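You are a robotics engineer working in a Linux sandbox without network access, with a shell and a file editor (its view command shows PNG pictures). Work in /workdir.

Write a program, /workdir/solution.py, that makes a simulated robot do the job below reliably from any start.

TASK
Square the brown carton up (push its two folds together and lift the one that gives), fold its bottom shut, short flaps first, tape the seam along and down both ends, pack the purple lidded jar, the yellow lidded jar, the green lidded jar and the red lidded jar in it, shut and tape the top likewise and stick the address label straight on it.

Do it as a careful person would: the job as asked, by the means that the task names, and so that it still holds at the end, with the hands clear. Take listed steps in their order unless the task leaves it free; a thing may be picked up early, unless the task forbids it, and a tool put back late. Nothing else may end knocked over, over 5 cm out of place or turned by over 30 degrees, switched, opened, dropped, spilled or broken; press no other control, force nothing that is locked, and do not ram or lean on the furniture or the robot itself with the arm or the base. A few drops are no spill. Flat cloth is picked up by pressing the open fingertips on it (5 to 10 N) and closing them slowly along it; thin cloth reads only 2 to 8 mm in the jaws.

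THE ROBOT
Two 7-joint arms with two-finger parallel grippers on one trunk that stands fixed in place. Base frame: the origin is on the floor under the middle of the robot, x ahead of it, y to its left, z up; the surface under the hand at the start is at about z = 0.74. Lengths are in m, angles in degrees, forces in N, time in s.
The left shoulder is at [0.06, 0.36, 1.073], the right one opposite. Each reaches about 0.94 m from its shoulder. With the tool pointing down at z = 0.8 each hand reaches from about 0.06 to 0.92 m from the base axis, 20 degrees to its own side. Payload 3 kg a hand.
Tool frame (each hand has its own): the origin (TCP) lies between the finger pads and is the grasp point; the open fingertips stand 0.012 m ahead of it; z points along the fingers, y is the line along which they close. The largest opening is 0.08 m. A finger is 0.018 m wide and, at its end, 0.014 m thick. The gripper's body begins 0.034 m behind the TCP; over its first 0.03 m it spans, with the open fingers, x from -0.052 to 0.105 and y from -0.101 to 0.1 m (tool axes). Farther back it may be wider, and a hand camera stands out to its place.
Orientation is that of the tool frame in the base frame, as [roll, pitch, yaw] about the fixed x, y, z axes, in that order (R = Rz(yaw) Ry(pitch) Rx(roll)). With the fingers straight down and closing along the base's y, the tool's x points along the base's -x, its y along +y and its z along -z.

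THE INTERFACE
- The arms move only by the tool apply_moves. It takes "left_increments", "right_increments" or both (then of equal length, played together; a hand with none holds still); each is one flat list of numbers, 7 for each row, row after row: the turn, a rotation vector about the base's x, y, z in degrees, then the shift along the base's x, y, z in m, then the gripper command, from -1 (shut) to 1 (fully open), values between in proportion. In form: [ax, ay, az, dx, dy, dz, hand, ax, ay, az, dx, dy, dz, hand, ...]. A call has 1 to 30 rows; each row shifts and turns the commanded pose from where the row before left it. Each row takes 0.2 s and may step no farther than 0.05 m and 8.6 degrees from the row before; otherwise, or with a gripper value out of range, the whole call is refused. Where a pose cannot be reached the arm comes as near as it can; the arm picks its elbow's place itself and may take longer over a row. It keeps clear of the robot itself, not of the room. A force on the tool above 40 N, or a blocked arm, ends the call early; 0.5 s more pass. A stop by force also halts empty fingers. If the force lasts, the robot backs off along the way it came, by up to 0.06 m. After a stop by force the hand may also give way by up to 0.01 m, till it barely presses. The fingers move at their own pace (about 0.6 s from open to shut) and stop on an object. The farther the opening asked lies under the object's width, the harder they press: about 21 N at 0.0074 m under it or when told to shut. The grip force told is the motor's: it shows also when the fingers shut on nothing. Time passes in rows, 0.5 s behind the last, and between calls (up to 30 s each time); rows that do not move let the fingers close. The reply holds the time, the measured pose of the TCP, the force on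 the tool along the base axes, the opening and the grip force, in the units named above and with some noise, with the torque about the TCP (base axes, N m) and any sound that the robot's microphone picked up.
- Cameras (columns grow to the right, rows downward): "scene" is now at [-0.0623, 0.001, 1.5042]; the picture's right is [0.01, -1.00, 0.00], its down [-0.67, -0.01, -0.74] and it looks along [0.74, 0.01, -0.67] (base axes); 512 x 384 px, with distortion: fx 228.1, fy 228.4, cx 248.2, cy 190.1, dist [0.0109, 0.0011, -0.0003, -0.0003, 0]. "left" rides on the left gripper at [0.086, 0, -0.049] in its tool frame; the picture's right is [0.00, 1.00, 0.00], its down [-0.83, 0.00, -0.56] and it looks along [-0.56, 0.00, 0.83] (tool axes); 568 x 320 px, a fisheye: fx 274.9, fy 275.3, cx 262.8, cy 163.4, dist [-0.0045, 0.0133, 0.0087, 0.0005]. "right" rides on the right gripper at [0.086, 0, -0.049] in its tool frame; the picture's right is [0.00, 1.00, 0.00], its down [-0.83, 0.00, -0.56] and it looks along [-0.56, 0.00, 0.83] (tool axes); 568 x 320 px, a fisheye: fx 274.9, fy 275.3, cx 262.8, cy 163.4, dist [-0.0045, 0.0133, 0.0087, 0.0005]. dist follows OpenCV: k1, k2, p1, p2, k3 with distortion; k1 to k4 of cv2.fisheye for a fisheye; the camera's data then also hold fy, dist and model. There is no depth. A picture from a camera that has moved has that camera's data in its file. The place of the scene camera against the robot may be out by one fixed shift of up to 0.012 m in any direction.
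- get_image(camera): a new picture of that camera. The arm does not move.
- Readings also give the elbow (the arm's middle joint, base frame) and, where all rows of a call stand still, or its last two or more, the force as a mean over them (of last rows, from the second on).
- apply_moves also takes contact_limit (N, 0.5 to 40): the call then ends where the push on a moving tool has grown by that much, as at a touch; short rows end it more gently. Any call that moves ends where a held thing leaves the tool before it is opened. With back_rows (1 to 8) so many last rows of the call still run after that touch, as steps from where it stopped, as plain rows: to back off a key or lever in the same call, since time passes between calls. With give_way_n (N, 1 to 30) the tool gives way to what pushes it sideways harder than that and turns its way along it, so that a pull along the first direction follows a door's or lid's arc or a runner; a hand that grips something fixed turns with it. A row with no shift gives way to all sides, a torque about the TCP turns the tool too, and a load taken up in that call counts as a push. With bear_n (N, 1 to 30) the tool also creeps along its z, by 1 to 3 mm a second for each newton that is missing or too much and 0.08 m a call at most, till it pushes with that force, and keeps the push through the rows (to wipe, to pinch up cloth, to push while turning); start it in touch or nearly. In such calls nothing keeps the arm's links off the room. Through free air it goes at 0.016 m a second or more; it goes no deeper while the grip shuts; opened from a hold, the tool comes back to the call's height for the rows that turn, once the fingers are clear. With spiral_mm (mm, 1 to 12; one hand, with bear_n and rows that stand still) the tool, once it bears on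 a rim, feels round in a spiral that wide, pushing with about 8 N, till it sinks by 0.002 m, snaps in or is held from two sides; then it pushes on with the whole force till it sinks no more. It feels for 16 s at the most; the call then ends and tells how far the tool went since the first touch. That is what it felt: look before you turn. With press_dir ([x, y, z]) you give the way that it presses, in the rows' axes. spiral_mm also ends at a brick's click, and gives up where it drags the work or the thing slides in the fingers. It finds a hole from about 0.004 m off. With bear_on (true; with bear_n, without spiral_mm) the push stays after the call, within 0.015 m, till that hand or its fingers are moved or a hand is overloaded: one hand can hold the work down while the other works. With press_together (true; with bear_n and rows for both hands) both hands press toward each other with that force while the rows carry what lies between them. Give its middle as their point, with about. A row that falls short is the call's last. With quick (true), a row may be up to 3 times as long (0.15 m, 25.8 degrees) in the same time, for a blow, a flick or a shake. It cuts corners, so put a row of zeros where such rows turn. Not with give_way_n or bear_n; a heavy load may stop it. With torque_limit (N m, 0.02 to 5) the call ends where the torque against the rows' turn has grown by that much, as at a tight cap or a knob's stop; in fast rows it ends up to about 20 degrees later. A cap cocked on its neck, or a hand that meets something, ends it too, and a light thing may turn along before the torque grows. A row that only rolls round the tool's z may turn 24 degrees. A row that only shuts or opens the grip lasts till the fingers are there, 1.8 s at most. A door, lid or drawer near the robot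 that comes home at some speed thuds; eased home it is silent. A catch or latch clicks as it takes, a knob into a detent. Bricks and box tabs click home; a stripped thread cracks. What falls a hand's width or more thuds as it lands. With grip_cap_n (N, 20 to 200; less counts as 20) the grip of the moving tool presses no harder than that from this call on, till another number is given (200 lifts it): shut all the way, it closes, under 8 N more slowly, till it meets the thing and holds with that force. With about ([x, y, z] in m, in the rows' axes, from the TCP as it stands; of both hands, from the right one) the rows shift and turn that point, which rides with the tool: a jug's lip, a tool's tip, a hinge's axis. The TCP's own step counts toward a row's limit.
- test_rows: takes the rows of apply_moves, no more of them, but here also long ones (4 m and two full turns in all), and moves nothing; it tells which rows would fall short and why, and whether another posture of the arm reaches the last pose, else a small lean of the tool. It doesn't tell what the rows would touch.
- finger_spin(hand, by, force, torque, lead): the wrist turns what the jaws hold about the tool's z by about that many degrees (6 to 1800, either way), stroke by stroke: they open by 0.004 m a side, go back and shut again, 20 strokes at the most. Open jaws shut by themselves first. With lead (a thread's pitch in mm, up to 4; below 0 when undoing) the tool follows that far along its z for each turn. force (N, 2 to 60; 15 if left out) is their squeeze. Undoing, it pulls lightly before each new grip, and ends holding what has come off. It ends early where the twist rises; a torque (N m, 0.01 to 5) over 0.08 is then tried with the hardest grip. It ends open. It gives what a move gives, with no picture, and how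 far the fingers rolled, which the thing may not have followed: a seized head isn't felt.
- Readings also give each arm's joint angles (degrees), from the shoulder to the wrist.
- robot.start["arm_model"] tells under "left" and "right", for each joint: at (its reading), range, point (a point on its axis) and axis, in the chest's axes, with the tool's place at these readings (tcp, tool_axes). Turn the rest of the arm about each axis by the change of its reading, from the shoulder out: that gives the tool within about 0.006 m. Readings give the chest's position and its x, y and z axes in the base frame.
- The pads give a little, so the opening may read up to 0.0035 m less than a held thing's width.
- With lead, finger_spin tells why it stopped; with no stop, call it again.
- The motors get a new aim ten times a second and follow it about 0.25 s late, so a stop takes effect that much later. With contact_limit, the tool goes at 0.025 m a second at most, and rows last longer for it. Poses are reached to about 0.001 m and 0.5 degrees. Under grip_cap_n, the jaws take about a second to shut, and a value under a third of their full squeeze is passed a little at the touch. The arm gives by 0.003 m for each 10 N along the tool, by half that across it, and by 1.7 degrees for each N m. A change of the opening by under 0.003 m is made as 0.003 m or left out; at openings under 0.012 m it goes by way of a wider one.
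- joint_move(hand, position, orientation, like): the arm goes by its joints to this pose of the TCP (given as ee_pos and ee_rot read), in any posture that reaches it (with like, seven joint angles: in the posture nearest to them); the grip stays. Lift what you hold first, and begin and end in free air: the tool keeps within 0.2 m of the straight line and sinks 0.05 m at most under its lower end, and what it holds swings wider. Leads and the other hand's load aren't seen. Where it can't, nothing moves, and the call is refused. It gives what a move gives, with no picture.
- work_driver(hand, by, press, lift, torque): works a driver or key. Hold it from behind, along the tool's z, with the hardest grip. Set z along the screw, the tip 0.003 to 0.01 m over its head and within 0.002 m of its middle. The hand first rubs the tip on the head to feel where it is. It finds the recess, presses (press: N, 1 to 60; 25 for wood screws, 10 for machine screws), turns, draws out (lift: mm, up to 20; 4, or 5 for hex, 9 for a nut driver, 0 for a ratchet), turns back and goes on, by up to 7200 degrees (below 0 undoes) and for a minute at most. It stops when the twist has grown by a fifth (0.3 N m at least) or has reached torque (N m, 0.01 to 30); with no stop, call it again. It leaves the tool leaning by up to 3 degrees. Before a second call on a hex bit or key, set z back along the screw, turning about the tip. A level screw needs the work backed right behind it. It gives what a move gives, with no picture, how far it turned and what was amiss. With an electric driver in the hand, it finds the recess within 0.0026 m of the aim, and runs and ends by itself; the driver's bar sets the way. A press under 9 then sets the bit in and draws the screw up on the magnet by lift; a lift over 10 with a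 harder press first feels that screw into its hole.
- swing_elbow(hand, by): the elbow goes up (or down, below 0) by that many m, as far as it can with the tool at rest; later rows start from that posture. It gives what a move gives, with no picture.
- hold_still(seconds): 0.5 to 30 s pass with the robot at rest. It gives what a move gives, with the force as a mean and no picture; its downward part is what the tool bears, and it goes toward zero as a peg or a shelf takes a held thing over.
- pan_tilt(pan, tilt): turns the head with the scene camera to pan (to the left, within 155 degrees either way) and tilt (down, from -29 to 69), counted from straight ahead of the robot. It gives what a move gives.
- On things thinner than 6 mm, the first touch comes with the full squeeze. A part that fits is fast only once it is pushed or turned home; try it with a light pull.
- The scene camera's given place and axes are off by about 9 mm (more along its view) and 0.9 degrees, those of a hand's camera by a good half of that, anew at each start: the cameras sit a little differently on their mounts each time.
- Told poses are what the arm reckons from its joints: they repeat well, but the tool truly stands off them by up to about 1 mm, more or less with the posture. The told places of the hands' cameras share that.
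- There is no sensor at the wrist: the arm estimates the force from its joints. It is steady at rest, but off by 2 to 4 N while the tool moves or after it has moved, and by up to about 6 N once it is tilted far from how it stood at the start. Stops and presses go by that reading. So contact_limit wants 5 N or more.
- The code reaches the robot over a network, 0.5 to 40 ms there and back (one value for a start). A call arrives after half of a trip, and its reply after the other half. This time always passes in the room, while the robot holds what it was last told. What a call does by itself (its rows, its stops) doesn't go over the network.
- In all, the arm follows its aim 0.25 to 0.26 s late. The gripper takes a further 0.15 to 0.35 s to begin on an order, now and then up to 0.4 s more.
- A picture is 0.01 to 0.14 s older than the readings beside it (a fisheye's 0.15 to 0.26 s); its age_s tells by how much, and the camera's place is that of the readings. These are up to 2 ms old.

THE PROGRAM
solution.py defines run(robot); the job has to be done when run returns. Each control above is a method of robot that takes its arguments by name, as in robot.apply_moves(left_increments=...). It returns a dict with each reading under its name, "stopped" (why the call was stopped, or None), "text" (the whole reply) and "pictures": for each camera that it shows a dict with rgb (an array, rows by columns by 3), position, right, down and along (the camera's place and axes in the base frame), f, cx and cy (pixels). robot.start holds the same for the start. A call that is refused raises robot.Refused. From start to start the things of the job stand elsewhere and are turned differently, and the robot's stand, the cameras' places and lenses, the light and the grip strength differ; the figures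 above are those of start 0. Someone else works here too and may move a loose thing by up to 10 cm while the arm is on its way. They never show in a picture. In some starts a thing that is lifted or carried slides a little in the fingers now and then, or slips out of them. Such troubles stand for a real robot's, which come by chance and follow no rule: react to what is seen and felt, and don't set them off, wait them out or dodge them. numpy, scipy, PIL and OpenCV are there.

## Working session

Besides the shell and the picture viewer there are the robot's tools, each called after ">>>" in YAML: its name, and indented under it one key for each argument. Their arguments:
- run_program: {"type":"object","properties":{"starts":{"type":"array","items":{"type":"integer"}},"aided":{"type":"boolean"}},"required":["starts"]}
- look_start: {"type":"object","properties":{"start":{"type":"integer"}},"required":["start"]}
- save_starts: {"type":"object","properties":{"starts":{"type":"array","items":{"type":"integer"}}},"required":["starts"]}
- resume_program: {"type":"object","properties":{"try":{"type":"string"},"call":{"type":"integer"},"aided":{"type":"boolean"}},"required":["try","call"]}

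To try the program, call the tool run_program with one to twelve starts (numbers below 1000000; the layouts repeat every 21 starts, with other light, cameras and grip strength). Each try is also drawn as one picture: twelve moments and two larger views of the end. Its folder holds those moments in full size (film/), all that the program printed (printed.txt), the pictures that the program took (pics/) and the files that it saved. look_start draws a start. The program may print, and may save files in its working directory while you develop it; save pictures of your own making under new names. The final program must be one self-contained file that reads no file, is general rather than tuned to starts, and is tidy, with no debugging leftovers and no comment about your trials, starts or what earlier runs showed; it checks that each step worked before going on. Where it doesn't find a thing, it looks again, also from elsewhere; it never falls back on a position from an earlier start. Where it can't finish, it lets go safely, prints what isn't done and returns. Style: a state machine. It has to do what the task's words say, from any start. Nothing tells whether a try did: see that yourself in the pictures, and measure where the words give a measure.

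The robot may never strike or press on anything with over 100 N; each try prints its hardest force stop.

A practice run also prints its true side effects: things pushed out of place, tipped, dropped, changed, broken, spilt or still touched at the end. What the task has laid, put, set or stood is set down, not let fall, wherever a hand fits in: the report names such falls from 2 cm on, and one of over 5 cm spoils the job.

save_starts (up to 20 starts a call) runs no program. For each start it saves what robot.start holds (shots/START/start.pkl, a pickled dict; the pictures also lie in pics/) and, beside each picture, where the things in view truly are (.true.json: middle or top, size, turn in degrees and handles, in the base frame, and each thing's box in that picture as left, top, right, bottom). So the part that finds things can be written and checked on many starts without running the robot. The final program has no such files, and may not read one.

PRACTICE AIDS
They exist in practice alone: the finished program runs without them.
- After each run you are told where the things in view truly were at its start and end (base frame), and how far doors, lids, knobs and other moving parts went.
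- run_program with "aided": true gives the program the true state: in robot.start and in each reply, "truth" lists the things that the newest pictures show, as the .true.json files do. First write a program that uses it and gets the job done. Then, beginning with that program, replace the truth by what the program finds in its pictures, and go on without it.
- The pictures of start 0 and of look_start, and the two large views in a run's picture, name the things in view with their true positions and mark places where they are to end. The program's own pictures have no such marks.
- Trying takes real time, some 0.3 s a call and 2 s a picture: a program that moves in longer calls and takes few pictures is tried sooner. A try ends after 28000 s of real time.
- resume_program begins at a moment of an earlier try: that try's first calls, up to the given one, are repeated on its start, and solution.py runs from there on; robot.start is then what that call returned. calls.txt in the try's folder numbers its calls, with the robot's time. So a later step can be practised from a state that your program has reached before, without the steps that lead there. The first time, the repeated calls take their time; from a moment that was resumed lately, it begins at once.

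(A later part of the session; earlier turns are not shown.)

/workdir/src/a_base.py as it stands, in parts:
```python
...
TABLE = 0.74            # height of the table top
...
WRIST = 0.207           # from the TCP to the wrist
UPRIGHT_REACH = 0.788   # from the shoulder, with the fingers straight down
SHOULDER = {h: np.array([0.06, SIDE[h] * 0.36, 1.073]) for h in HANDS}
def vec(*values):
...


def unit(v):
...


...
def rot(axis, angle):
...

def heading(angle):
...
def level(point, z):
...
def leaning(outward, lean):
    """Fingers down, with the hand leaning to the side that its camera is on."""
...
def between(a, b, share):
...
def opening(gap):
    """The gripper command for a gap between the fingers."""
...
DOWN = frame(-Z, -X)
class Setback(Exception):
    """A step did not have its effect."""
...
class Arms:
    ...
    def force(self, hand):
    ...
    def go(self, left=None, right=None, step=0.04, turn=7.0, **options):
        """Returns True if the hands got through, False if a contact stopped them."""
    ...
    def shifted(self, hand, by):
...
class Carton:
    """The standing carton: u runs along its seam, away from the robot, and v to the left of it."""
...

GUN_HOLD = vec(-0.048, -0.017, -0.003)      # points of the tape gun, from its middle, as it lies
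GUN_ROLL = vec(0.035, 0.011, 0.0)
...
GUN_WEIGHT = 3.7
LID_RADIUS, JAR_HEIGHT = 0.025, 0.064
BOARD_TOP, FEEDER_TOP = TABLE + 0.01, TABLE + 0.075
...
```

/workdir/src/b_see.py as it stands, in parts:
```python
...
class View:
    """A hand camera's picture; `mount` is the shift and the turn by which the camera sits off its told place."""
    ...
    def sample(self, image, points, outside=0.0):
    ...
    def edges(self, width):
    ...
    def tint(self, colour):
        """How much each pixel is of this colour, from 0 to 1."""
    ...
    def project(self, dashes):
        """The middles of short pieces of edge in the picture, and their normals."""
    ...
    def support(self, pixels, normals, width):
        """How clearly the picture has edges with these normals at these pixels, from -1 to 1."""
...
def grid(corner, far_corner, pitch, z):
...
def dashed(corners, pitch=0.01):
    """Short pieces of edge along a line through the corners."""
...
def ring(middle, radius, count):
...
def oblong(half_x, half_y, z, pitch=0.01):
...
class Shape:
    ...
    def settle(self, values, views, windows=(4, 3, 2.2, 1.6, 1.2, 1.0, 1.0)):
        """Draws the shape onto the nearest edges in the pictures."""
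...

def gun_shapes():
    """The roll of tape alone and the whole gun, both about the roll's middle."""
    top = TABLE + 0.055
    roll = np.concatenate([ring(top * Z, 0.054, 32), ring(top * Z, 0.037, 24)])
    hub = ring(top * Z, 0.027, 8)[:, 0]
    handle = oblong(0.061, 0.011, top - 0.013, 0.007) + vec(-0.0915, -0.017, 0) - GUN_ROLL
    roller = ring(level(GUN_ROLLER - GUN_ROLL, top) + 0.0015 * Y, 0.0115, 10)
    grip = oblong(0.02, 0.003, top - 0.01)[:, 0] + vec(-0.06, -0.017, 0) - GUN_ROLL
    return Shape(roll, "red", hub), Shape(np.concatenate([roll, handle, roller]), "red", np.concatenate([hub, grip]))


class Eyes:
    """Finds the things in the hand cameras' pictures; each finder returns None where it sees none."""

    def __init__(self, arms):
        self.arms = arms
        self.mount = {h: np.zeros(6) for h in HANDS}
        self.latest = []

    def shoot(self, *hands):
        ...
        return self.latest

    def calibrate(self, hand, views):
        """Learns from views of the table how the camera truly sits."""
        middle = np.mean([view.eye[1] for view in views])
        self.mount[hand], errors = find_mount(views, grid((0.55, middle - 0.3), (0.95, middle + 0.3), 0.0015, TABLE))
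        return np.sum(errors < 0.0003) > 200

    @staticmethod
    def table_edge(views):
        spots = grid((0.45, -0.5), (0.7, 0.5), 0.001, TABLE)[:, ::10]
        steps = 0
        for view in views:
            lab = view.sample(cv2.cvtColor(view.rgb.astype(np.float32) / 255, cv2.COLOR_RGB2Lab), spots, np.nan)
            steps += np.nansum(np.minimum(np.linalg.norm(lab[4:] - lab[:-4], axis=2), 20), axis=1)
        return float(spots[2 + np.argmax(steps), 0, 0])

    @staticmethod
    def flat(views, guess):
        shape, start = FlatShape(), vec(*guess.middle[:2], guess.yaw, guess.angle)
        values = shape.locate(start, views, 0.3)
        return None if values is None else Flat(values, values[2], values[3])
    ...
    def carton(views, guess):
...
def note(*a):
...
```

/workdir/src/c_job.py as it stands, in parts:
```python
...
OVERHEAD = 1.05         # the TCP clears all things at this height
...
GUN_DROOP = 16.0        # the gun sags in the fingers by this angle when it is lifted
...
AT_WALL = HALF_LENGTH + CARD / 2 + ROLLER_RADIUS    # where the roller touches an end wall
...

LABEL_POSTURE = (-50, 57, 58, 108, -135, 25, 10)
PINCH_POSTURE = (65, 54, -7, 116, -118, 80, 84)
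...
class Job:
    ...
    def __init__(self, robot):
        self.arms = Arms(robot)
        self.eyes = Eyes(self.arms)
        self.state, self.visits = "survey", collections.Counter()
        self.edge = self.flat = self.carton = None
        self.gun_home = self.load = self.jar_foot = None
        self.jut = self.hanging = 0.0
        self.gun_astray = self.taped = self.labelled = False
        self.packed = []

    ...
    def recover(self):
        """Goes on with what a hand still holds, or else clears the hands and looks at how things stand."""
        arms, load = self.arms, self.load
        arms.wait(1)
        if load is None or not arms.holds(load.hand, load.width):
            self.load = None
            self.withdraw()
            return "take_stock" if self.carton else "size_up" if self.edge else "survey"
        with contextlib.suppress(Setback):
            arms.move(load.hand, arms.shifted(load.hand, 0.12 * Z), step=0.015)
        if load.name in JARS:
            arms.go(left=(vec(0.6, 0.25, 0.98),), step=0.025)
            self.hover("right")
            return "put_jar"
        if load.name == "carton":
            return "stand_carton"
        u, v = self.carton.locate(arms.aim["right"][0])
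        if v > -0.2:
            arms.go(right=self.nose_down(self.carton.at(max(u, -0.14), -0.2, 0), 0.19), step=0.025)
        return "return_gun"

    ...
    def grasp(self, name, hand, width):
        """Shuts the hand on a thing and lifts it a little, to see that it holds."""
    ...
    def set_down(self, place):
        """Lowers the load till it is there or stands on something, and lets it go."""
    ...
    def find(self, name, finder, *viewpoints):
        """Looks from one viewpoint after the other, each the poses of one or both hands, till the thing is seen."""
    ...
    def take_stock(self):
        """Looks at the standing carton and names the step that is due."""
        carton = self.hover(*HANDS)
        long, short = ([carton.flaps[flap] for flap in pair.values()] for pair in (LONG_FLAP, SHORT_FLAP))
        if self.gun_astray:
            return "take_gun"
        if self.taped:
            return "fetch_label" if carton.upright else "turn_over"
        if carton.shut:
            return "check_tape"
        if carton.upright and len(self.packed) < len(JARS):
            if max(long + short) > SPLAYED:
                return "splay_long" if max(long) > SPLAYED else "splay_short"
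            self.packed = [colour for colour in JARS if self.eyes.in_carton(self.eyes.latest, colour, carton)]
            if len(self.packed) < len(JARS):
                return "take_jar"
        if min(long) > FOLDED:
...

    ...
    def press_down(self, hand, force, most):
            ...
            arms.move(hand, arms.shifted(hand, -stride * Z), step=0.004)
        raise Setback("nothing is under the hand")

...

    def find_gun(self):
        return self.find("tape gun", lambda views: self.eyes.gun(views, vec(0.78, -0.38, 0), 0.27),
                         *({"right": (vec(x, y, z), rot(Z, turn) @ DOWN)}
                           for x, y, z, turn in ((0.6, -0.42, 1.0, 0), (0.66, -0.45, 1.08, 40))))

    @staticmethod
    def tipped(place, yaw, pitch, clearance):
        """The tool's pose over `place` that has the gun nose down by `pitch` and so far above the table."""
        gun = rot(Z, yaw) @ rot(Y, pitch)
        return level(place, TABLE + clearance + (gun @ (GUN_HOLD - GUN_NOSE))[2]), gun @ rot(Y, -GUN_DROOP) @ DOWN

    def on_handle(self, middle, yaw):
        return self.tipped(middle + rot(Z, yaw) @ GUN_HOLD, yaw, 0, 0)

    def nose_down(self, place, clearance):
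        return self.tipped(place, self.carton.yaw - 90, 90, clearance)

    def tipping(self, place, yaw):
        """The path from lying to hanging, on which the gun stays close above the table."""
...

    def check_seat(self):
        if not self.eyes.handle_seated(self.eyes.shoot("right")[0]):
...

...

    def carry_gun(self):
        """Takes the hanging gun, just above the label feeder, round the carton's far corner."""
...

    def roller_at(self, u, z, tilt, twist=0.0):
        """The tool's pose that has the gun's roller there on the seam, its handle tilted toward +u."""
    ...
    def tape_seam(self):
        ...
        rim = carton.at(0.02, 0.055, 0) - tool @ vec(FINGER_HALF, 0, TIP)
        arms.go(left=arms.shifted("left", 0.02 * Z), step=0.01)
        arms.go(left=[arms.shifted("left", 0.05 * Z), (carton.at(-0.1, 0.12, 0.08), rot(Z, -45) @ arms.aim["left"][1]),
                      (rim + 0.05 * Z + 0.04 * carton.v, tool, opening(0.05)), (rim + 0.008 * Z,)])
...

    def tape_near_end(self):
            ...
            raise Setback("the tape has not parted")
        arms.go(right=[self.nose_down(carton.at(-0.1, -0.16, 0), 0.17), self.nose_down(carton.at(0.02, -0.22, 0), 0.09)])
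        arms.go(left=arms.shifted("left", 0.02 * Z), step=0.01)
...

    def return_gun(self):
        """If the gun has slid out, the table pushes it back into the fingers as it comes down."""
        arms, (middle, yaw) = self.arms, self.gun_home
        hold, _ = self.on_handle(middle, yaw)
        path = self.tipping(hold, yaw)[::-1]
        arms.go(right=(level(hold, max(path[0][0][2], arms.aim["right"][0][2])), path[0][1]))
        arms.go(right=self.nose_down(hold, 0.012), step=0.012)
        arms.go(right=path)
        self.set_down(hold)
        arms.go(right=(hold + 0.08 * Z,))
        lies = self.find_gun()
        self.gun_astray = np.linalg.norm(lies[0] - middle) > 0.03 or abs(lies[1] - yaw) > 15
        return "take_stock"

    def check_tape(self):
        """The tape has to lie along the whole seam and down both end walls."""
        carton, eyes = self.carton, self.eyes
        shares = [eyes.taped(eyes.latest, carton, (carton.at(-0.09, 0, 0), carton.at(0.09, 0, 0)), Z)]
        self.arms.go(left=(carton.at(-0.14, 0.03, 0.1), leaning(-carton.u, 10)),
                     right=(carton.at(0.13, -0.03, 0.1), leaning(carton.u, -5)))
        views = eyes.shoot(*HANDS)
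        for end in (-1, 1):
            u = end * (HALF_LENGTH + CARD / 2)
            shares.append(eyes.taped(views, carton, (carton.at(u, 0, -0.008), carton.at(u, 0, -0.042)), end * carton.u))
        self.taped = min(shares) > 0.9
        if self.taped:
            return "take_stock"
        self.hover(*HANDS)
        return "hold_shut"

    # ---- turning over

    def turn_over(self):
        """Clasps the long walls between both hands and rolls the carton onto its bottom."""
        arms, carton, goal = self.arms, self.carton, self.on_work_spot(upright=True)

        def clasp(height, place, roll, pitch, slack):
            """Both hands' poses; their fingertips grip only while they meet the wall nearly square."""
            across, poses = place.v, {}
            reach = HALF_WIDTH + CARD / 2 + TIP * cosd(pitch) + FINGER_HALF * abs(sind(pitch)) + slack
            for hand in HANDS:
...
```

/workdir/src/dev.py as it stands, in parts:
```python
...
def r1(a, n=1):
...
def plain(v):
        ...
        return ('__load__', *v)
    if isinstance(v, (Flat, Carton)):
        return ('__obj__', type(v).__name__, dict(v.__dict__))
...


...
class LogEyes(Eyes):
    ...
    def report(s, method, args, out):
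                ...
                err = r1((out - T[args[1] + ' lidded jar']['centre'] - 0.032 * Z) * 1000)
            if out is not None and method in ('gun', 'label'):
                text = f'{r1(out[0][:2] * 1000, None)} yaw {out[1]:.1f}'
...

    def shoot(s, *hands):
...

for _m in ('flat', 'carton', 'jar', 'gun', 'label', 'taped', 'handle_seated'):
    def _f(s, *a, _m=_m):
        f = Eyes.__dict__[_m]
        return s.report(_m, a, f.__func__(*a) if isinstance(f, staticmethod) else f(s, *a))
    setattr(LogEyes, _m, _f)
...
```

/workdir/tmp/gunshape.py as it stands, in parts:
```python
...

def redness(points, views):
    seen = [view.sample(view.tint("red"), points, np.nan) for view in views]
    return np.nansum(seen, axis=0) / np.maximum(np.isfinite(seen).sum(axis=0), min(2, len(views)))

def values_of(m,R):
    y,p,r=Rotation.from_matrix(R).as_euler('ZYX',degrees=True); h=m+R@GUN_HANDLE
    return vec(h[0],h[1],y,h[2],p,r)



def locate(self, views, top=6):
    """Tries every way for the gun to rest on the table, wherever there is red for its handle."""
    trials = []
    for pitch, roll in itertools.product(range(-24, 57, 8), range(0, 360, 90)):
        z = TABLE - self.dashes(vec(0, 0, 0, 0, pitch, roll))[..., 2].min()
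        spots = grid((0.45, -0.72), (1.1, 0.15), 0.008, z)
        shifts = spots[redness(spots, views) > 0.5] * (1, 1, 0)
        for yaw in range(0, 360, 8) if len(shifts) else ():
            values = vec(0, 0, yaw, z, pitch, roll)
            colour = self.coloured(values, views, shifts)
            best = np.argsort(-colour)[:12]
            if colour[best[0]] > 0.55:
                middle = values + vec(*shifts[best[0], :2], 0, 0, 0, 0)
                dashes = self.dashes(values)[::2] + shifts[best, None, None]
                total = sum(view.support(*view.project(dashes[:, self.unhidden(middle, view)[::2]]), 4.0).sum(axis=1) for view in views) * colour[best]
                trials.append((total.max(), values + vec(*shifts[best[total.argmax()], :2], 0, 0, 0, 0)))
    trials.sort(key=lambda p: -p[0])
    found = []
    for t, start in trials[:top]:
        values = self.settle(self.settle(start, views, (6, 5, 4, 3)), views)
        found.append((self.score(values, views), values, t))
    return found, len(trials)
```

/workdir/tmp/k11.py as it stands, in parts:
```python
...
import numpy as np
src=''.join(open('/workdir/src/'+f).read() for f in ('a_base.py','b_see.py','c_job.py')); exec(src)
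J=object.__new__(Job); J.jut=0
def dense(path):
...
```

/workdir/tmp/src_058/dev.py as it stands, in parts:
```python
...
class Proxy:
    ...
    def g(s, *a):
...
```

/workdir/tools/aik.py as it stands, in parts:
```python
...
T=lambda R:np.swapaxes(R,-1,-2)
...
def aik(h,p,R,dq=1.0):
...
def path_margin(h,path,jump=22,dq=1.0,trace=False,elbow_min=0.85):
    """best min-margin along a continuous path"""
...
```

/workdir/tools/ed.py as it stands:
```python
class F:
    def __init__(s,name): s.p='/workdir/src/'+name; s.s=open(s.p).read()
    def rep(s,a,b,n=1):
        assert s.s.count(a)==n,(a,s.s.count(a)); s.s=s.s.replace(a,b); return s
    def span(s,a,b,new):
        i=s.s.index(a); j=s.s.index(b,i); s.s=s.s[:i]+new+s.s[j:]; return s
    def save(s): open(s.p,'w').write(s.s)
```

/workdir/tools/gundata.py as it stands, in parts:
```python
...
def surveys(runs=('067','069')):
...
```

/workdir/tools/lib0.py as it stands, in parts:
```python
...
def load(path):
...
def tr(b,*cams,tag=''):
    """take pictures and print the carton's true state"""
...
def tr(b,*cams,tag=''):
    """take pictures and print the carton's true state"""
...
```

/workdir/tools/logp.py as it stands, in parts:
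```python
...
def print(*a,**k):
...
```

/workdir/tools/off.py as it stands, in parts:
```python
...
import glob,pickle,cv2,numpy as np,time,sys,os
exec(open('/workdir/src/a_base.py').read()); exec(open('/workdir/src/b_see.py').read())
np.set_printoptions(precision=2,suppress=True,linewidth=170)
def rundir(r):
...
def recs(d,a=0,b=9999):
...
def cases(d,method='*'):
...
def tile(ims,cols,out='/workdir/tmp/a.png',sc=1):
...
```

```bash
cd /workdir; cp -r src tmp/src_069; cd tools; cat > ../tmp/ed1.py <<'E'
from ed import F
F('a_base.py').span('GUN_HOLD = vec','LID_RADIUS, JAR_HEIGHT','''class Gun:
    """The tape gun, placed by its handle's middle; x runs to its nose, and z is up while it lies on its plate."""

    def __init__(self, handle, yaw, pitch=0.0, roll=0.0):
        self.handle, self.pitch = handle, pitch
        self.yaw = (yaw + 125) % 360 - 125      # counted the way round that the wrist can follow
        self.turn = rot(Z, yaw) @ rot(Y, pitch) @ rot(X, roll)
        self.quarters = (round(roll / 90) + 1) % 4 - 1      # 0: on its plate, 2: on its roll, else on edge

    def at(self, point):
        return self.handle + self.turn @ point

    def near(self, other, distance, angle):
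        return (np.linalg.norm(self.at(GUN_HOLD) - other.at(GUN_HOLD)) < distance
                and abs(self.yaw - other.yaw) < angle)


GUN_HOLD = vec(0.0445, 0, -0.003)       # points of the tape gun
GUN_WAIST = vec(0.012, 0, 0)
GUN_TAIL = vec(-0.043, 0, 0)
GUN_ROLL = vec(0.1275, 0.028, 0)
GUN_ROLLER = vec(0.2335, -0.033, 0)
GUN_NOSE = vec(0.246, -0.033, -0.029)
GUN_PLATE = vec(*[(x, y, -0.028) for x, y in ((0.054, 0.039), (0.159, 0.039), (0.239, -0.032), (0.234, -0.041),
                                              (0.157, -0.027), (0.054, -0.017), (0.054, 0.039))])
ROLL_RADIUS, ROLLER_RADIUS = 0.054, 0.0125
HANDLE = vec(0.12, 0.022, 0.032)
GUN_WEIGHT = 3.7
''').save()

F('b_see.py').span('def gun_shapes():','class Eyes:','''def redness(points, views):
    seen = [view.sample(view.tint("red"), points, np.nan) for view in views]
    return np.nansum(seen, axis=0) / np.maximum(np.isfinite(seen).sum(axis=0), min(2, len(views)))


class GunShape(Shape):
    """Values: the x, y and yaw of the handle's middle, its height, and the gun's pitch and roll."""

    def __init__(self, fallen):
        rims = [ring(level(middle, z), radius, count) for z in (0.025, -0.026) for middle, radius, count in
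                ((GUN_ROLL, ROLL_RADIUS, 32), (GUN_ROLL, 0.037, 24), (GUN_ROLLER, 0.0115, 10))]
        handle = [oblong(*HANDLE[:2] / 2 - 0.001, z, 0.007) for z in (0.015, -0.015)]
        super().__init__(np.concatenate([*rims, *handle, dashed(GUN_PLATE)]), "red", np.linspace(-X, X, 6) * 0.05)
        self.leeway = (0.02, 0.02, 10, 0.02, 10, 20) if fallen else (0.02, 0.02, 10, 1e-5, 0.01, 0.01)
        self.rests = list(itertools.product(range(-24, 57, 8), range(0, 360, 90))) if fallen else [(0, 0)]

    @staticmethod
    def gun(values):
        return Gun(level(values, values[3]), values[2], *values[4:])

    def dashes(self, values):
        gun = self.gun(values)
        return self.outline @ gun.turn.T + gun.handle

    def coloured(self, values, views, shifts=np.zeros((1, 3))):
        gun = self.gun(values)
        return redness(self.spots @ gun.turn.T + gun.handle + shifts[:, None], views).mean(axis=1)

    def unhidden(self, values, view):
        gun, inward = self.gun(values), np.cross(np.diff(GUN_PLATE, axis=0), Z)
        sight = self.outline.mean(axis=1)[:, None] + np.outer(np.arange(0.004, 0.12, 0.003), unit(view.eye - gun.handle) @ gun.turn)
        in_roll = (np.linalg.norm((sight - GUN_ROLL)[..., :2], axis=2) < ROLL_RADIUS - 0.001) & (np.abs(sight[..., 2]) < 0.025)
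        in_handle = (np.abs(sight) < HANDLE / 2 - 0.0015).all(axis=2)
        in_plate = (sight @ inward.T > (GUN_PLATE[1:] * inward).sum(axis=1)).all(axis=2) & (np.abs(sight[..., 2] + 0.028) < 0.0016)
        return ~(in_roll | in_handle | in_plate).any(axis=1)

    def trials(self, views):
        """Every way for the gun to rest on the table that has red where its handle is, and its support by edges."""
        for pitch, roll in self.rests:
            z = TABLE + 0.001 - self.dashes(vec(0, 0, 0, 0, pitch, roll))[..., 2].min()
            spots = grid((0.45, -0.72), (1.05, 0.15), 0.008, z)
            places = spots[redness(spots, views) > 0.5] * (1, 1, 0)
            for yaw in range(0, 360, 8) if len(places) else ():
                values = vec(0, 0, yaw, z, pitch, roll)
                colour = self.coloured(values, views, places)
                reddest = np.argsort(-colour)[:12]
                if colour.max() > 0.55:
                    dashes = self.dashes(values) + places[reddest, None, None]
                    values[:2] = places[reddest[0], :2]
                    merit = colour[reddest] * sum(
                        view.support(*view.project(dashes[:, self.unhidden(values, view)][:, ::2]), 4.0).sum(axis=1)
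                        for view in views)
                    values[:2] = places[reddest[merit.argmax()], :2]
                    yield merit.max(), values

    def locate(self, views, least):
        likeliest = sorted(self.trials(views), key=lambda trial: -trial[0])[:8]
        settled = [self.settle(self.settle(values, views, (6, 5, 4, 3)), views) for _, values in likeliest]
        score, values = max(((self.score(values, views), values) for values in settled),
                            key=lambda pair: pair[0], default=(0, None))
        note("gun", values, score)
        return self.gun(values) if score > least else None


''').span('''    @staticmethod
    def gun(views, guess, reach):''','''    @staticmethod
    def handle_seated''','''    @staticmethod
    def gun(views, fallen=False):
        """One view shows a gun that lies on its plate; it takes several to tell how else it may have fallen."""
        return GunShape(fallen).locate(views, 0.3 if fallen else 0.42)

''').save()
E
PYTHONPATH=.:$PYTHONPATH python3 ../tmp/ed1.py; cat > ../tmp/g7.py <<'E'
from gundata import *
import builtins
N=[]
import off
off.note=lambda *a:N.append(a)
k=int(sys.argv[1])
MID=vec(0.0925,0.017,0)
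if k==0:
  for d in sorted(glob.glob('/workdir/runs/060_*')+glob.glob('/workdir/runs/063_*')):
    out=[]
    for c in list(cases(d,'gun'))[:3]:
        views=[View(x['pic'],c['mount'][x['cam']]) for x in recs(d,c['first'],c['last']) if x['cam']!='scene']
        t=time.time(); g=Eyes.gun(views); T=c['things'].get('red tape gun')
        if g is None: out.append('NONE %.2f'%N[-1][2]); continue
        old=c['out']; e=(g.at(MID)-old[0])[:2]*1000
        out.append('%.2f old%s %.1f'%(N[-1][2],np.round(e,1),g.yaw-old[1])+(' true%s %.1f'%(np.round((g.at(MID)-T['centre'])*1000,1),g.yaw-T['yaw']) if T else ''))
    print(d[-10:],' | '.join(out),'%.1fs'%(time.time()-t),flush=True)
else:
  for c in surveys():
    views=[v for v,h in zip(c['views'],c['cams']) if h=='right']; sc=[]
    for v in views: Eyes.gun([v]); sc.append(N[-1][2])
    print(c['name'],c['truth']['tilt'],np.round(sc,2),flush=True)
E
export PYTHONPATH=.:$PYTHONPATH OMP_NUM_THREADS=1; python3 ../tmp/g7.py 0 > ../tmp/o0 2>&1 & python3 ../tmp/g7.py 1 > ../tmp/o1 2>&1; wait; cat ../tmp/o0 ../tmp/o1
```

```text
60_start10 0.59 old[ 1.4 -0. ] 0.1 | 0.49 old[1.6 0.9] -0.1 true[ 1.1  0.2 -0. ] -1.1 | 0.58 old[ 1.5 -0.1] 0.1 true[ 1.6 -0.6 -0. ] -0.4 0.5s
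60_start11 0.55 old[ 1.8 -1.3] 1.8 | 0.54 old[1.7 0.2] 0.0 true[1.2 0.5 0. ] -1.4 | 0.57 old[ 1.8 -1.2] 1.7 true[ 0.7 -0.7 -0. ] -0.6 0.4s
60_start12 0.60 old[ 1.4 -0.7] 1.1 | 0.46 old[1.5 0.2] -0.0 true[ 1.6 -0.1  0. ] -0.6 | 0.59 old[ 1.2 -1. ] 1.2 true[ 1.6 -0.5  0. ] 0.2 0.4s
60_start13 0.56 old[ 1.5 -1. ] 1.4 | 0.47 old[1.9 0.5] 0.3 true[ 1.7 -0.5 -0. ] -0.5 | 0.58 old[ 1.6 -0.9] 1.4 true[ 1.9 -1.   0. ] -0.7 0.4s
060_start6 0.61 old[1.3 0.1] -0.1 | NONE 0.19 | 0.59 old[1.3 0.2] -0.3 true[ 1.8 -0.8 -0. ] -0.2 0.4s
060_start7 0.58 old[ 1.6 -1.4] 1.7 | NONE 0.41 | 0.59 old[ 1.4 -1.3] 1.5 true[ 1.  -1.6 -0. ] -0.2 0.5s
060_start8 0.58 old[1.3 0. ] 0.1 | 0.48 old[1.6 0.4] 0.0 true[ 0.4 -0.8 -0. ] -1.1 | 0.58 old[1.5 0.1] 0.1 true[ 1.5 -0.8 -0. ] -0.5 0.5s
060_start9 0.58 old[ 1.5 -1.1] 1.5 | 0.49 old[1.6 0.6] 0.1 true[ 1.8 -0.7  0. ] -0.6 | 0.58 old[ 1.6 -0.9] 1.3 true[ 2.3 -1.8  0. ] -0.2 0.5s
63_start14 0.63 old[1.1 0.1] -0.1 | 0.48 old[ 1.5 -0.1] 0.0 true[ 3.  -1.8  0. ] -0.4 | NONE 0.04 0.4s
63_start15 0.61 old[ 1.3 -0.6] 0.6 | 0.47 old[1.9 0.1] 0.0 true[ 1.   0.7 -0. ] -0.6 | 0.60 old[ 1.4 -0.4] 0.3 true[ 1.3 -0.3 -0. ] -0.1 0.4s
63_start30 0.59 old[ 1.5 -0.8] 1.3 | 0.48 old[1.8 0.5] 0.1 true[ 1.6 -0.4 -0. ] -0.6 | 0.60 old[ 1.4 -0.9] 1.3 true[ 1.  -1.4 -0. ] -0.9 0.4s
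067s1:574 156 [0.35 0.25 0.3  0.25]
067s11:180 0 [0.05 0.11 0.51 0.63]
067s14:448 0 [0.59 0.6  0.63 0.17]
067s14:764 90 [0.24 0.23 0.22 0.14]
067s15:309 0 [0.17 0.5  0.57 0.63]
067s18:771 179 [0.   0.06 0.18 0.16]
067s9:517 0 [0.58 0.56 0.61 0.  ]
069s0:299 0 [0.58 0.62 0.61 0.  ]
069s0:458 90 [0.25 0.15 0.22 0.  ]
069s1:265 90 [0.18 0.18 0.19 0.  ]
069s11:418 90 [0.   0.15 0.11 0.1 ]
069s14:422 90 [0.15 0.22 0.16 0.13]
069s15:275 0 [0.59 0.59 0.64 0.  ]
069s15:418 0 [0.62 0.6  0.64 0.  ]
069s15:543 0 [0.55 0.61 0.03 0.17]
069s18:221 90 [0.06 0.13 0.15 0.  ]
069s5:191 176 [0.17 0.27 0.27 0.  ]
```

```bash
cd /workdir/tools; cat > ../tmp/g8.py <<'E'
from gundata import *
ims=[]
for r in ('60s6','60s7'):
    d=rundir(r); c=list(cases(d,'gun'))[1]
    v=[View(x['pic'],c['mount'][x['cam']]) for x in recs(d,c['first'],c['last']) if x['cam']!='scene'][0]
    ims+= [v.rgb,(v.tint('red')*255).astype(np.uint8)]
tile(ims,2)
E
PYTHONPATH=.:$PYTHONPATH python3 ../tmp/g8.py
```

```text
(no output)
```

View /workdir/tmp/a.png

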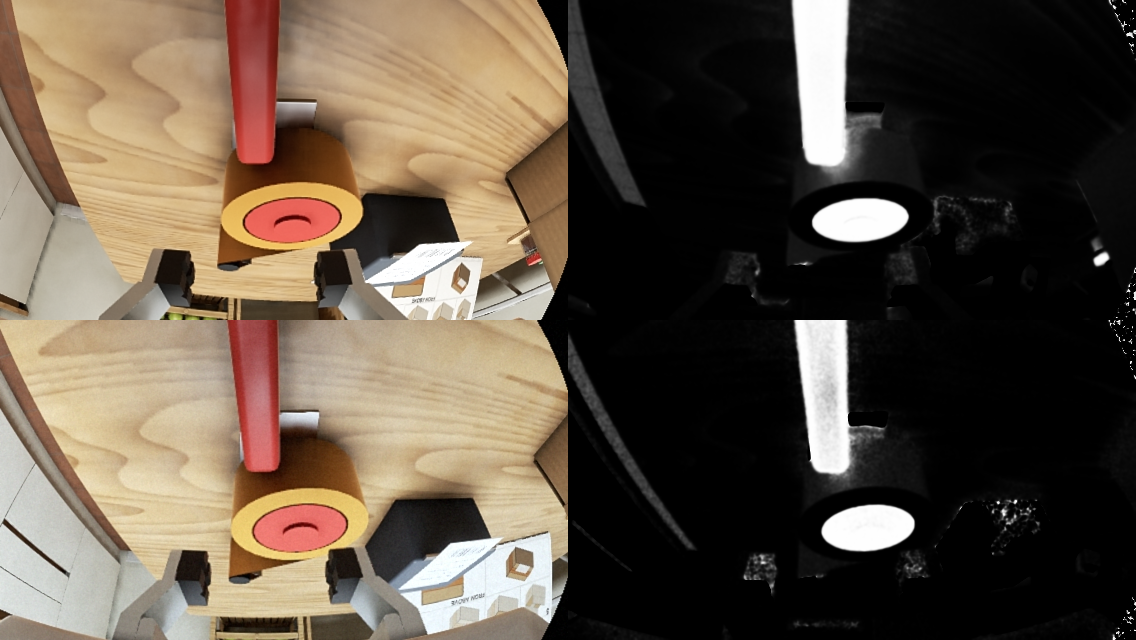

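```bash
cd /workdir/tools; cat > ../tmp/ed2.py <<'E'
from ed import F
F('a_base.py').rep('vec(0.0445, 0, -0.003)','vec(0.043, 0, -0.003)').rep('vec(0.1275, 0.028, 0)','vec(0.1265, 0.028, 0)').rep('vec(0.2335, -0.033, 0)','vec(0.232, -0.033, 0)').rep('vec(0.246, -0.033, -0.029)','vec(0.2445, -0.033, -0.029)').rep('''        self.handle, self.pitch = handle, pitch
''','''        self.handle, self.pitch, self.roll = handle, pitch, roll
''').save()
F('b_see.py').span('''    def locate(self, views, least):
        likeliest''','class Eyes:','''    def locate(self, starts, views, least):
        settled = [self.settle(self.settle(values, views, (6, 5, 4, 3)), views) for values in starts]
        score, values = max(((self.score(values, views), values) for values in settled),
                            key=lambda pair: pair[0], default=(0, None))
        note("gun", values, score)
        return self.gun(values) if score > least else None


''').rep('''        return GunShape(fallen).locate(views, 0.3 if fallen else 0.42)
''','''        shape = GunShape(fallen)
        likeliest = sorted(shape.trials(views), key=lambda trial: -trial[0])[:8]
        return shape.locate([values for _, values in likeliest], views, 0.3 if fallen else 0.45)

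    @staticmethod
    def gun_again(views, gun):
        return GunShape(False).locate([vec(*gun.handle[:2], gun.yaw, gun.handle[2], 0, 0)], views, 0.35)
''').save()

J=F('c_job.py')
J.rep('''LABEL_POSTURE =''','''GUN_VIEWS = ((0.6, -0.42, 1.0, 0), (0.66, -0.45, 1.08, 40), (0.72, -0.22, 1.1, 0), (0.76, -0.28, 1.04, 70))
# How far ahead of its resting place and how high the handle's end goes while the gun's nose trails on the table.
TRAIL = ((0.2, 0.335), (0.08, 0.305), (-0.01, 0.277), (-0.09, 0.22), (-0.12, 0.16), (-0.09, 0.09), (0, 0.03))

LABEL_POSTURE =''')
J.rep('''        self.gun_home = self.load = self.jar_foot = None''','''        self.gun = self.gun_home = self.load = self.jar_foot = None''')
J.rep('''        u, v = self.carton.locate(arms.aim["right"][0])
        if v > -0.2:''','''        if load.name == "stray gun":
            return "bring_gun"
        u, v = self.carton.locate(arms.aim["right"][0])
        if v > -0.2:''')
J.rep('''        if self.gun_astray:
            return "take_gun"''','''        if self.gun_astray:
            return "seize_gun"''')
J.rep('''        raise Setback("nothing is under the hand")''','''        if arms.force(hand)[2] - rest < force / 2:
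            raise Setback("nothing is under the hand")''')
J.span('    def find_gun(self):','    @staticmethod\n    def tipped','''    def find_gun(self):
        views = []

        def finder(latest):
            views.extend(latest)
            return self.eyes.gun(latest) if len(views) < len(GUN_VIEWS) else self.eyes.gun(views, fallen=True)

        return self.find("tape gun", finder, *({"right": (vec(x, y, z), rot(Z, turn) @ DOWN)} for x, y, z, turn in GUN_VIEWS))

''')
J.span('    def on_handle(self, middle, yaw):','    def nose_down','''    def on_handle(self, gun):
        return self.tipped(gun.at(GUN_HOLD), gun.yaw, 0, 0)

''')
J.span('    def check_seat(self):','    def carry_gun','''    def gun_seated(self):
        return self.eyes.handle_seated(self.eyes.shoot("right")[0])

    def check_seat(self):
        if not self.gun_seated():
            raise Setback("the tape gun has slid in the fingers")

    def grasp_gun(self, name, hold, tool):
        self.arms.go(right=(hold - 0.05 * tool[:, 2], tool))
        if not self.arms.go(right=(hold,), step=0.015, contact_limit=10):
            raise Setback("the fingers have met something above the handle")
        self.gun_astray = True
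        self.grasp(name, "right", HANDLE[1])

    def take_gun(self):
        arms = self.arms
        for _ in range(3):
            gun = self.find_gun()
            if gun.quarters or abs(gun.pitch) > 5:
                break
            hold, tool = self.on_handle(gun)
            arms.go(right=(hold - 0.14 * tool[:, 2], tool, opening(0.05)))
            gun = self.eyes.gun_again(self.eyes.shoot("right"), gun)
            if gun is not None:
                self.gun_home, self.jut = self.gun_home or gun, 0.0
                self.grasp_gun("tape gun", *self.on_handle(gun))
                arms.go(right=self.tipping(hold, gun.yaw))
                return "carry_gun"
        self.gun_astray = self.gun_home is not None
        raise Setback("the tape gun does not lie ready")

''')
J.span('        arms.go(right=[self.nose_down(carton.at(-0.1, -0.16, 0), 0.17)','        arms.go(left=arms.shifted("left", 0.02 * Z), step=0.01)\n        arms.go(left=(carton.at(0, 0.16, 0.14), leaning(carton.v, 10)))','''        over_lid = carton.lid[2] + 0.03 - TABLE
        arms.go(right=[self.nose_down(carton.at(u, v, 0), over_lid) for u, v in ((-0.03, -0.04), (0.01, -0.16))])
''')
J.span('    def return_gun(self):','    def check_tape','''    def return_gun(self):
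        """A gun that has slid in the fingers hangs too low to be laid down by its handle."""
        arms, home = self.arms, self.gun_home
        hold, _ = self.on_handle(home)
        path = self.tipping(hold, home.yaw)[::-1]
        if self.gun_seated() and arms.go(right=self.nose_down(arms.aim["right"][0], 0.03), contact_limit=6):
            arms.go(right=path)
            self.set_down(hold)
            arms.go(right=(hold + 0.08 * Z,))
            return "take_stock"
        start, here = self.trail()[0], arms.aim["right"][0]
        arms.go(right=(level(here, max(here[2], start[2])),), step=0.015)
        arms.go(right=[(between(arms.aim["right"][0], start, share), tool)
                       for share, (_, tool) in zip(np.linspace(0, 1, len(path)), path)], step=0.015, turn=4)
        return "trail_gun"

    def trail(self):
        home = self.gun_home
        return [level(home.at(GUN_TAIL + ahead * X), TABLE + z) for ahead, z in TRAIL]

    def trail_gun(self):
        """Lays down a gun that hangs from its handle's end: the hand backs away, and the nose stays behind."""
        arms, (*path, end) = self.arms, self.trail()
        arms.go(right=[(place,) for place in (*path, end + 0.02 * Z)], step=0.01)
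        self.set_down(end)
        arms.go(right=(end + 0.08 * Z,))
        return "seize_gun"

    def seize_gun(self):
        """Takes the gun up by its handle, however it lies, unless it lies where it was found."""
        arms, home = self.arms, self.gun_home
        self.gun = gun = self.find_gun()
        if gun.quarters == 0 and abs(gun.pitch) < 5 and gun.near(home, 0.025, 10):
            self.gun_astray = False
            return "take_stock"
        flip = gun.quarters == 2 and gun.near(home, 0.05, 20)
        hold = gun.at(GUN_TAIL if flip else GUN_WAIST)
        tool = min((rot(Z, gun.yaw) @ rot(Y, max(0, gun.pitch) + lean) @ DOWN for lean in range(-16, 21, 4)),
                   key=lambda tool: max(UPRIGHT_REACH, np.linalg.norm((hold - WRIST * tool[:, 2] - SHOULDER["right"])[:2])))
        arms.go(right=self.turning(between(hold, SHOULDER["right"], 0.15), OVERHEAD, 0, gun.yaw))
        arms.go(right=(hold - 0.12 * tool[:, 2], tool, opening(0.06)))
        self.grasp_gun("stray gun", hold, tool)
        return "flip_gun" if flip else "bring_gun"

    @staticmethod
    def turning(place, z, yaw, last_yaw, lean=0.0):
        return [(level(place, z), rot(Z, turn) @ rot(Y, -lean) @ DOWN) for turn in np.linspace(yaw, last_yaw, 4)]

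    def bring_gun(self):
        """Lowers the gun onto its place; one that stood on edge is tilted there, so that it sinks onto its plate."""
        arms, home, quarters = self.arms, self.gun_home, self.gun.quarters
        here, place = arms.aim["right"][0], home.at(GUN_WAIST)
        height = max(here[2], OVERHEAD if self.carton.locate(here)[1] > -0.2 else 0.93)
        arms.go(right=[(level(between(here, SHOULDER["right"], 0.05), height),), (level(place, height),)], step=0.025)
        arms.go(right=self.turning(place, height, self.gun.yaw, home.yaw, GUN_DROOP), turn=5)
        tool, rest = arms.aim["right"][1], 0.0
        if quarters % 2:
            tool, rest = rot(heading(home.yaw), -35 * quarters) @ tool, 0.035 - 0.015 * quarters
        arms.go(right=(place + (rest + 0.09) * Z, tool), step=0.02)
        self.set_down(place + rest * Z)
        arms.go(right=arms.shifted("right", -0.1 * tool[:, 2]), step=0.01)
        return "seize_gun"

    def flip_gun(self):
        """Raises a gun that lies on its roll till it hangs, and turns it about, to lay it down on its other side."""
        arms, home = self.arms, self.gun_home
        start, *path = self.trail()
        arms.go(right=[(place,) for place in path[-3::-1]], step=0.015)
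        arms.go(right=self.turning(between(start, path[0], 0.8), start[2], home.yaw, home.yaw + 180), step=0.015)
        arms.go(right=[(None, rot(Z, home.yaw + 180) @ rot(Y, -10) @ DOWN),
                       (start, rot(Z, home.yaw + 180) @ rot(Y, 20) @ DOWN)], step=0.015, turn=4)
        return "trail_gun"

''')
J.save()
F('dev.py').rep("(Flat, Carton)","(Flat, Carton, Gun)").rep("if out is not None and method in ('gun', 'label'):","""if out is not None and method in ('gun', 'gun_again'):
                text = f'{r1(out.handle * 1000, None)} ypr {r1([out.yaw, out.pitch, out.roll], None)}'
                t = T['red tape gun']
                err = r1([*(out.at(vec(0.0915, 0.017, 0)) - t['centre']) * 1000, (out.yaw - t['yaw'] + 45) % 90 - 45])
            if out is not None and method == 'label':""").rep("'jar', 'gun', 'label', 'taped'","'jar', 'gun', 'gun_again', 'label', 'taped'").rep("""    def _f(s, *a, _m=_m):
        f = Eyes.__dict__[_m]
        return s.report(_m, a, f.__func__(*a) if""","""    def _f(s, *a, _m=_m, **k):
        f = Eyes.__dict__[_m]
        return s.report(_m, a, f.__func__(*a, **k) if""").save()
E
PYTHONPATH=.:$PYTHONPATH python3 ../tmp/ed2.py; sed -n 1,200p aik.py | head -70; cat ../tmp/k11.py
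```

```text
"""analytic IK (q7 as parameter) and path feasibility"""
import sys; sys.path.insert(0,'/workdir/tools')
import numpy as np
from lib0 import V,rot,frame,unit,cosd,sind,X,Y,Z,DOWN
LO=np.array([-164,-99,-164,6,-164,-33,-209.]);HI=np.array([164,99,164,174,164,179,119.])
def Rz(a):
    c,s=np.cos(a),np.sin(a); o=np.zeros_like(a); return np.stack([np.stack([c,-s,o],-1),np.stack([s,c,o],-1),np.stack([o,o,o+1],-1)],-2)
def Ry(a):
    c,s=np.cos(a),np.sin(a); o=np.zeros_like(a); return np.stack([np.stack([c,o,s],-1),np.stack([o,o+1,o],-1),np.stack([-s,o,c],-1)],-2)
T=lambda R:np.swapaxes(R,-1,-2)
mv=lambda R,v:np.einsum('...ij,...j->...i',R,v)
def aik(h,p,R,dq=1.0):
    sg=1 if h=='right' else -1
    S=V(0.06,-0.36*sg,1.073)
    q7=np.radians(np.arange(-209,119.01,dq))
    R6=R@Rz(-sg*q7)
    W=p-R[:,2]*0.2071+0.088*R6[:,:,0]
    d=S-W; L=np.linalg.norm(d,axis=1)
    a,b=np.hypot(.316,.0825),np.hypot(.384,.0825); al,be=np.arctan2(.0825,.316),np.arctan2(.0825,.384)
    c=(L*L-a*a-b*b)/(2*a*b); ok=np.abs(c)<=1
    out=[]
    for s4 in (1,):
        q4=s4*np.arccos(np.clip(c,-1,1))+al+be
        # shoulder as seen from the wrist in link 4's frame
        e=V(.0825,0,-.384)+mv(Ry(-q4),V(-.0825,0,-.316))
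        d6=mv(T(R6),d)
        r=np.hypot(d6[:,0],d6[:,2]); k=e[:,2]/r; ok2=ok&(np.abs(k)<=1)
        for s6 in (1,-1):
            q6=np.arctan2(-d6[:,0],d6[:,2])+s6*np.arccos(np.clip(k,-1,1))
            q6=(q6+np.radians(107))%(2*np.pi)-np.radians(107)
            d5=mv(Ry(q6),d6)
            z5=np.arctan2(e[:,1],e[:,0])-np.arctan2(d5[:,1],d5[:,0]); z5=(z5+np.pi)%(2*np.pi)-np.pi
            R3=R6@Ry(-q6)@Rz(-z5)@Ry(-q4)
            for s2 in (1,-1):
                q2=s2*np.arccos(np.clip(R3[:,2,2],-1,1))
                z1=np.arctan2(s2*R3[:,1,2],s2*R3[:,0,2]); z3=np.arctan2(s2*R3[:,2,1],-s2*R3[:,2,0])
                q=np.degrees(np.stack([sg*z1,q2,sg*z3,q4,sg*z5,q6,q7],1))
                el=S+mv(R3,V(.0825,0,.316))
                out.append(np.hstack([q,el])[ok2])
    q=np.vstack(out); m=np.minimum(q[:,:7]-LO,HI-q[:,:7]); m[:,3]=np.minimum(m[:,3],q[:,3]-28)
    m=m.min(1); k=m>0
    return q[k],m[k]
def path_margin(h,path,jump=22,dq=1.0,trace=False,elbow_min=0.85):
    """best min-margin along a continuous path"""
    prev=None; hist=[]
    for p,R in path:
        q,m=aik(h,p,R,dq); k=(q[:,9]>elbow_min)&(q[:,7]>-0.1); q,m=q[k],m[k]
        if not len(q): return (-1,len(hist)) if trace else -1
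        if prev is not None:
            D=np.abs(q[:,None,:7]-prev[0][None,:,:7]).max(2)
            s=np.where(D<jump,prev[1][None]-D*1e-3,-1); j=s.argmax(1); m=np.minimum(m,s.max(1))
            if m.max()<=0: return (-1,len(hist)) if trace else -1
        else: j=None
        prev=(q,m); hist.append((q,j))
    if not trace: return m.max()
    i=m.argmax(); best=m[i]; qs=[]
    for q,j in hist[::-1]:
        qs.append(q[i]); i=j[i] if j is not None else None
    return best,np.array(qs[::-1])
if __name__=='__main__':
    from kin import fk
    np.set_printoptions(precision=2,suppress=True,linewidth=200)
    for h in ('left','right'):
        q0=[20,40,30,100,60,50,30]; p,R,_,_=fk(h,q0); q,m=aik(h,p,R); print(q[np.abs(q[:,:7]-q0).max(1).argmin()],len(q))
import sys; sys.path.insert(0,'/workdir/tools'); sys.path.insert(0,'/workdir')
from aik import path_margin
import numpy as np
src=''.join(open('/workdir/src/'+f).read() for f in ('a_base.py','b_see.py','c_job.py')); exec(src)
J=object.__new__(Job); J.jut=0
def dense(path):
    out=[path[0]]
    for (p,R),(q,S) in zip(path,path[1:]):
        w=Rotation.from_matrix(S@R.T).as_rotvec(); n=max(1,int(np.linalg.norm(q-p)/0.04),int(np.linalg.norm(w)/0.14))+1
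        out+=[(p+(q-p)*k/n,Rotation.from_rotvec(w*k/n).as_matrix()@R) for k in range(1,n+1)]
    return out
if __name__=='__main__':
  for up,c in ((False,(.655,-.078,-3)),(False,(.665,-.075,0)),(True,(.638,-.08,-9))):
    J.carton=carton=Carton(vec(c[0],c[1],0),c[2],up)
    for home,yaw in (((.715,-.50),10),((.69,-.44),-8)):
        hold=vec(*home,0)
        p=J.tipping(hold,yaw)+[J.nose_down(hold,.09)]+[J.nose_down(carton.at(AT_WALL+.055,v,0),.09) for v in (-.15,-.04)]+[J.roller_at(AT_WALL+.012,-.05,5),J.roller_at(AT_WALL-.003,0,5,24),J.roller_at(AT_WALL-.005,.036,5)]
        m,q=path_margin('right',dense(p),jump=25,trace=True); print(up,c,home,'out',round(m,1),q if m<0 else np.round(q[[len(q)//3,-1],:7]).tolist())
        p=[J.roller_at(-AT_WALL-.04,.07,-25),J.nose_down(carton.at(-.1,-.16,0),.17),J.nose_down(carton.at(.02,-.22,0),.09),J.nose_down(hold,.09),J.nose_down(hold,.012)]+J.tipping(hold,yaw)[::-1]
        m,q=path_margin('right',dense(p),jump=25,trace=True); print('   back',round(m,1),[np.round(x[0],3).tolist() for x in p[:3]])
```

```bash
cd /workdir/tools; cat > ../tmp/k12.py <<'E'
exec(open('/workdir/tmp/k11.py').read().split("if __name__")[0])
from aik import aik
for yaw in (-150,-125,-90,0,90,180,210,235):
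    q,m=aik('right',vec(.7,-.45,.9),rot(Z,yaw)@DOWN); k=(np.abs(q[:,2])<10)&(q[:,9]>1.1)&(np.abs(q[:,0])<40)
    print(yaw,np.round(q[k][:1,:7]))
J.carton=carton=Carton(vec(.655,-.078,0),-3,False)
for hx,hy,yaw in ((.65,-.47,10),(.67,-.44,-8),(.66,-.49,20)):
    J.gun_home=home=Gun(vec(hx,hy,.769),yaw); hold,tool=J.on_handle(home); path=J.tipping(hold,yaw)[::-1]; tr=J.trail(); here=level(carton.at(.01,-.16,0),1.15)
    p=[J.roller_at(-AT_WALL-.04,.07,-25)]+[J.nose_down(carton.at(u,v,0),.203) for u,v in ((-.03,-.04),(.01,-.16))]
    a=p+[J.nose_down(here,.03)]+path
    print('return',round(path_margin('right',dense(a),jump=25),1))
    a=p+[(between(here,tr[0],s),t) for s,(_,t) in zip(np.linspace(0,1,9),path)]+[(x,tool) for x in tr]
    print('trail',round(path_margin('right',dense(a),jump=25),1),np.round(tr[0],2))
    start,*pa=tr; R=rot(Z,yaw+180)@rot(Y,20)@DOWN
    a=[(x,tool) for x in pa[::-1]]+J.turning(between(start,pa[0],.8),start[2],yaw,yaw+180)+[(level(between(start,pa[0],.8),start[2]),rot(Z,yaw+180)@rot(Y,-10)@DOWN)]+[(x,R) for x in tr]
    print('flip',round(path_margin('right',dense(a),jump=25),1))
E
python3 ../tmp/k12.py
```

```text
-150 []
-125 [[  1.  29. -10. 105.   6.  47. 113.]]
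-90 [[  1.  29. -10. 105.   6.  47.  78.]]
0 [[  1.  29. -10. 105.   6.  47. -12.]]
90 [[   1.   29.  -10.  105.    6.   47. -102.]]
180 [[   1.   29.  -10.  105.    6.   47. -192.]]
210 []
235 [[  1.  29. -10. 105.   6.  47. 113.]]
return 26.9
trail 15.2 [ 0.8  -0.44  1.08]
flip 24.6
return 26.9
trail 14.3 [ 0.83 -0.46  1.08]
flip 23.8
return 26.9
trail -1 [ 0.81 -0.44  1.08]
flip 29.9
```

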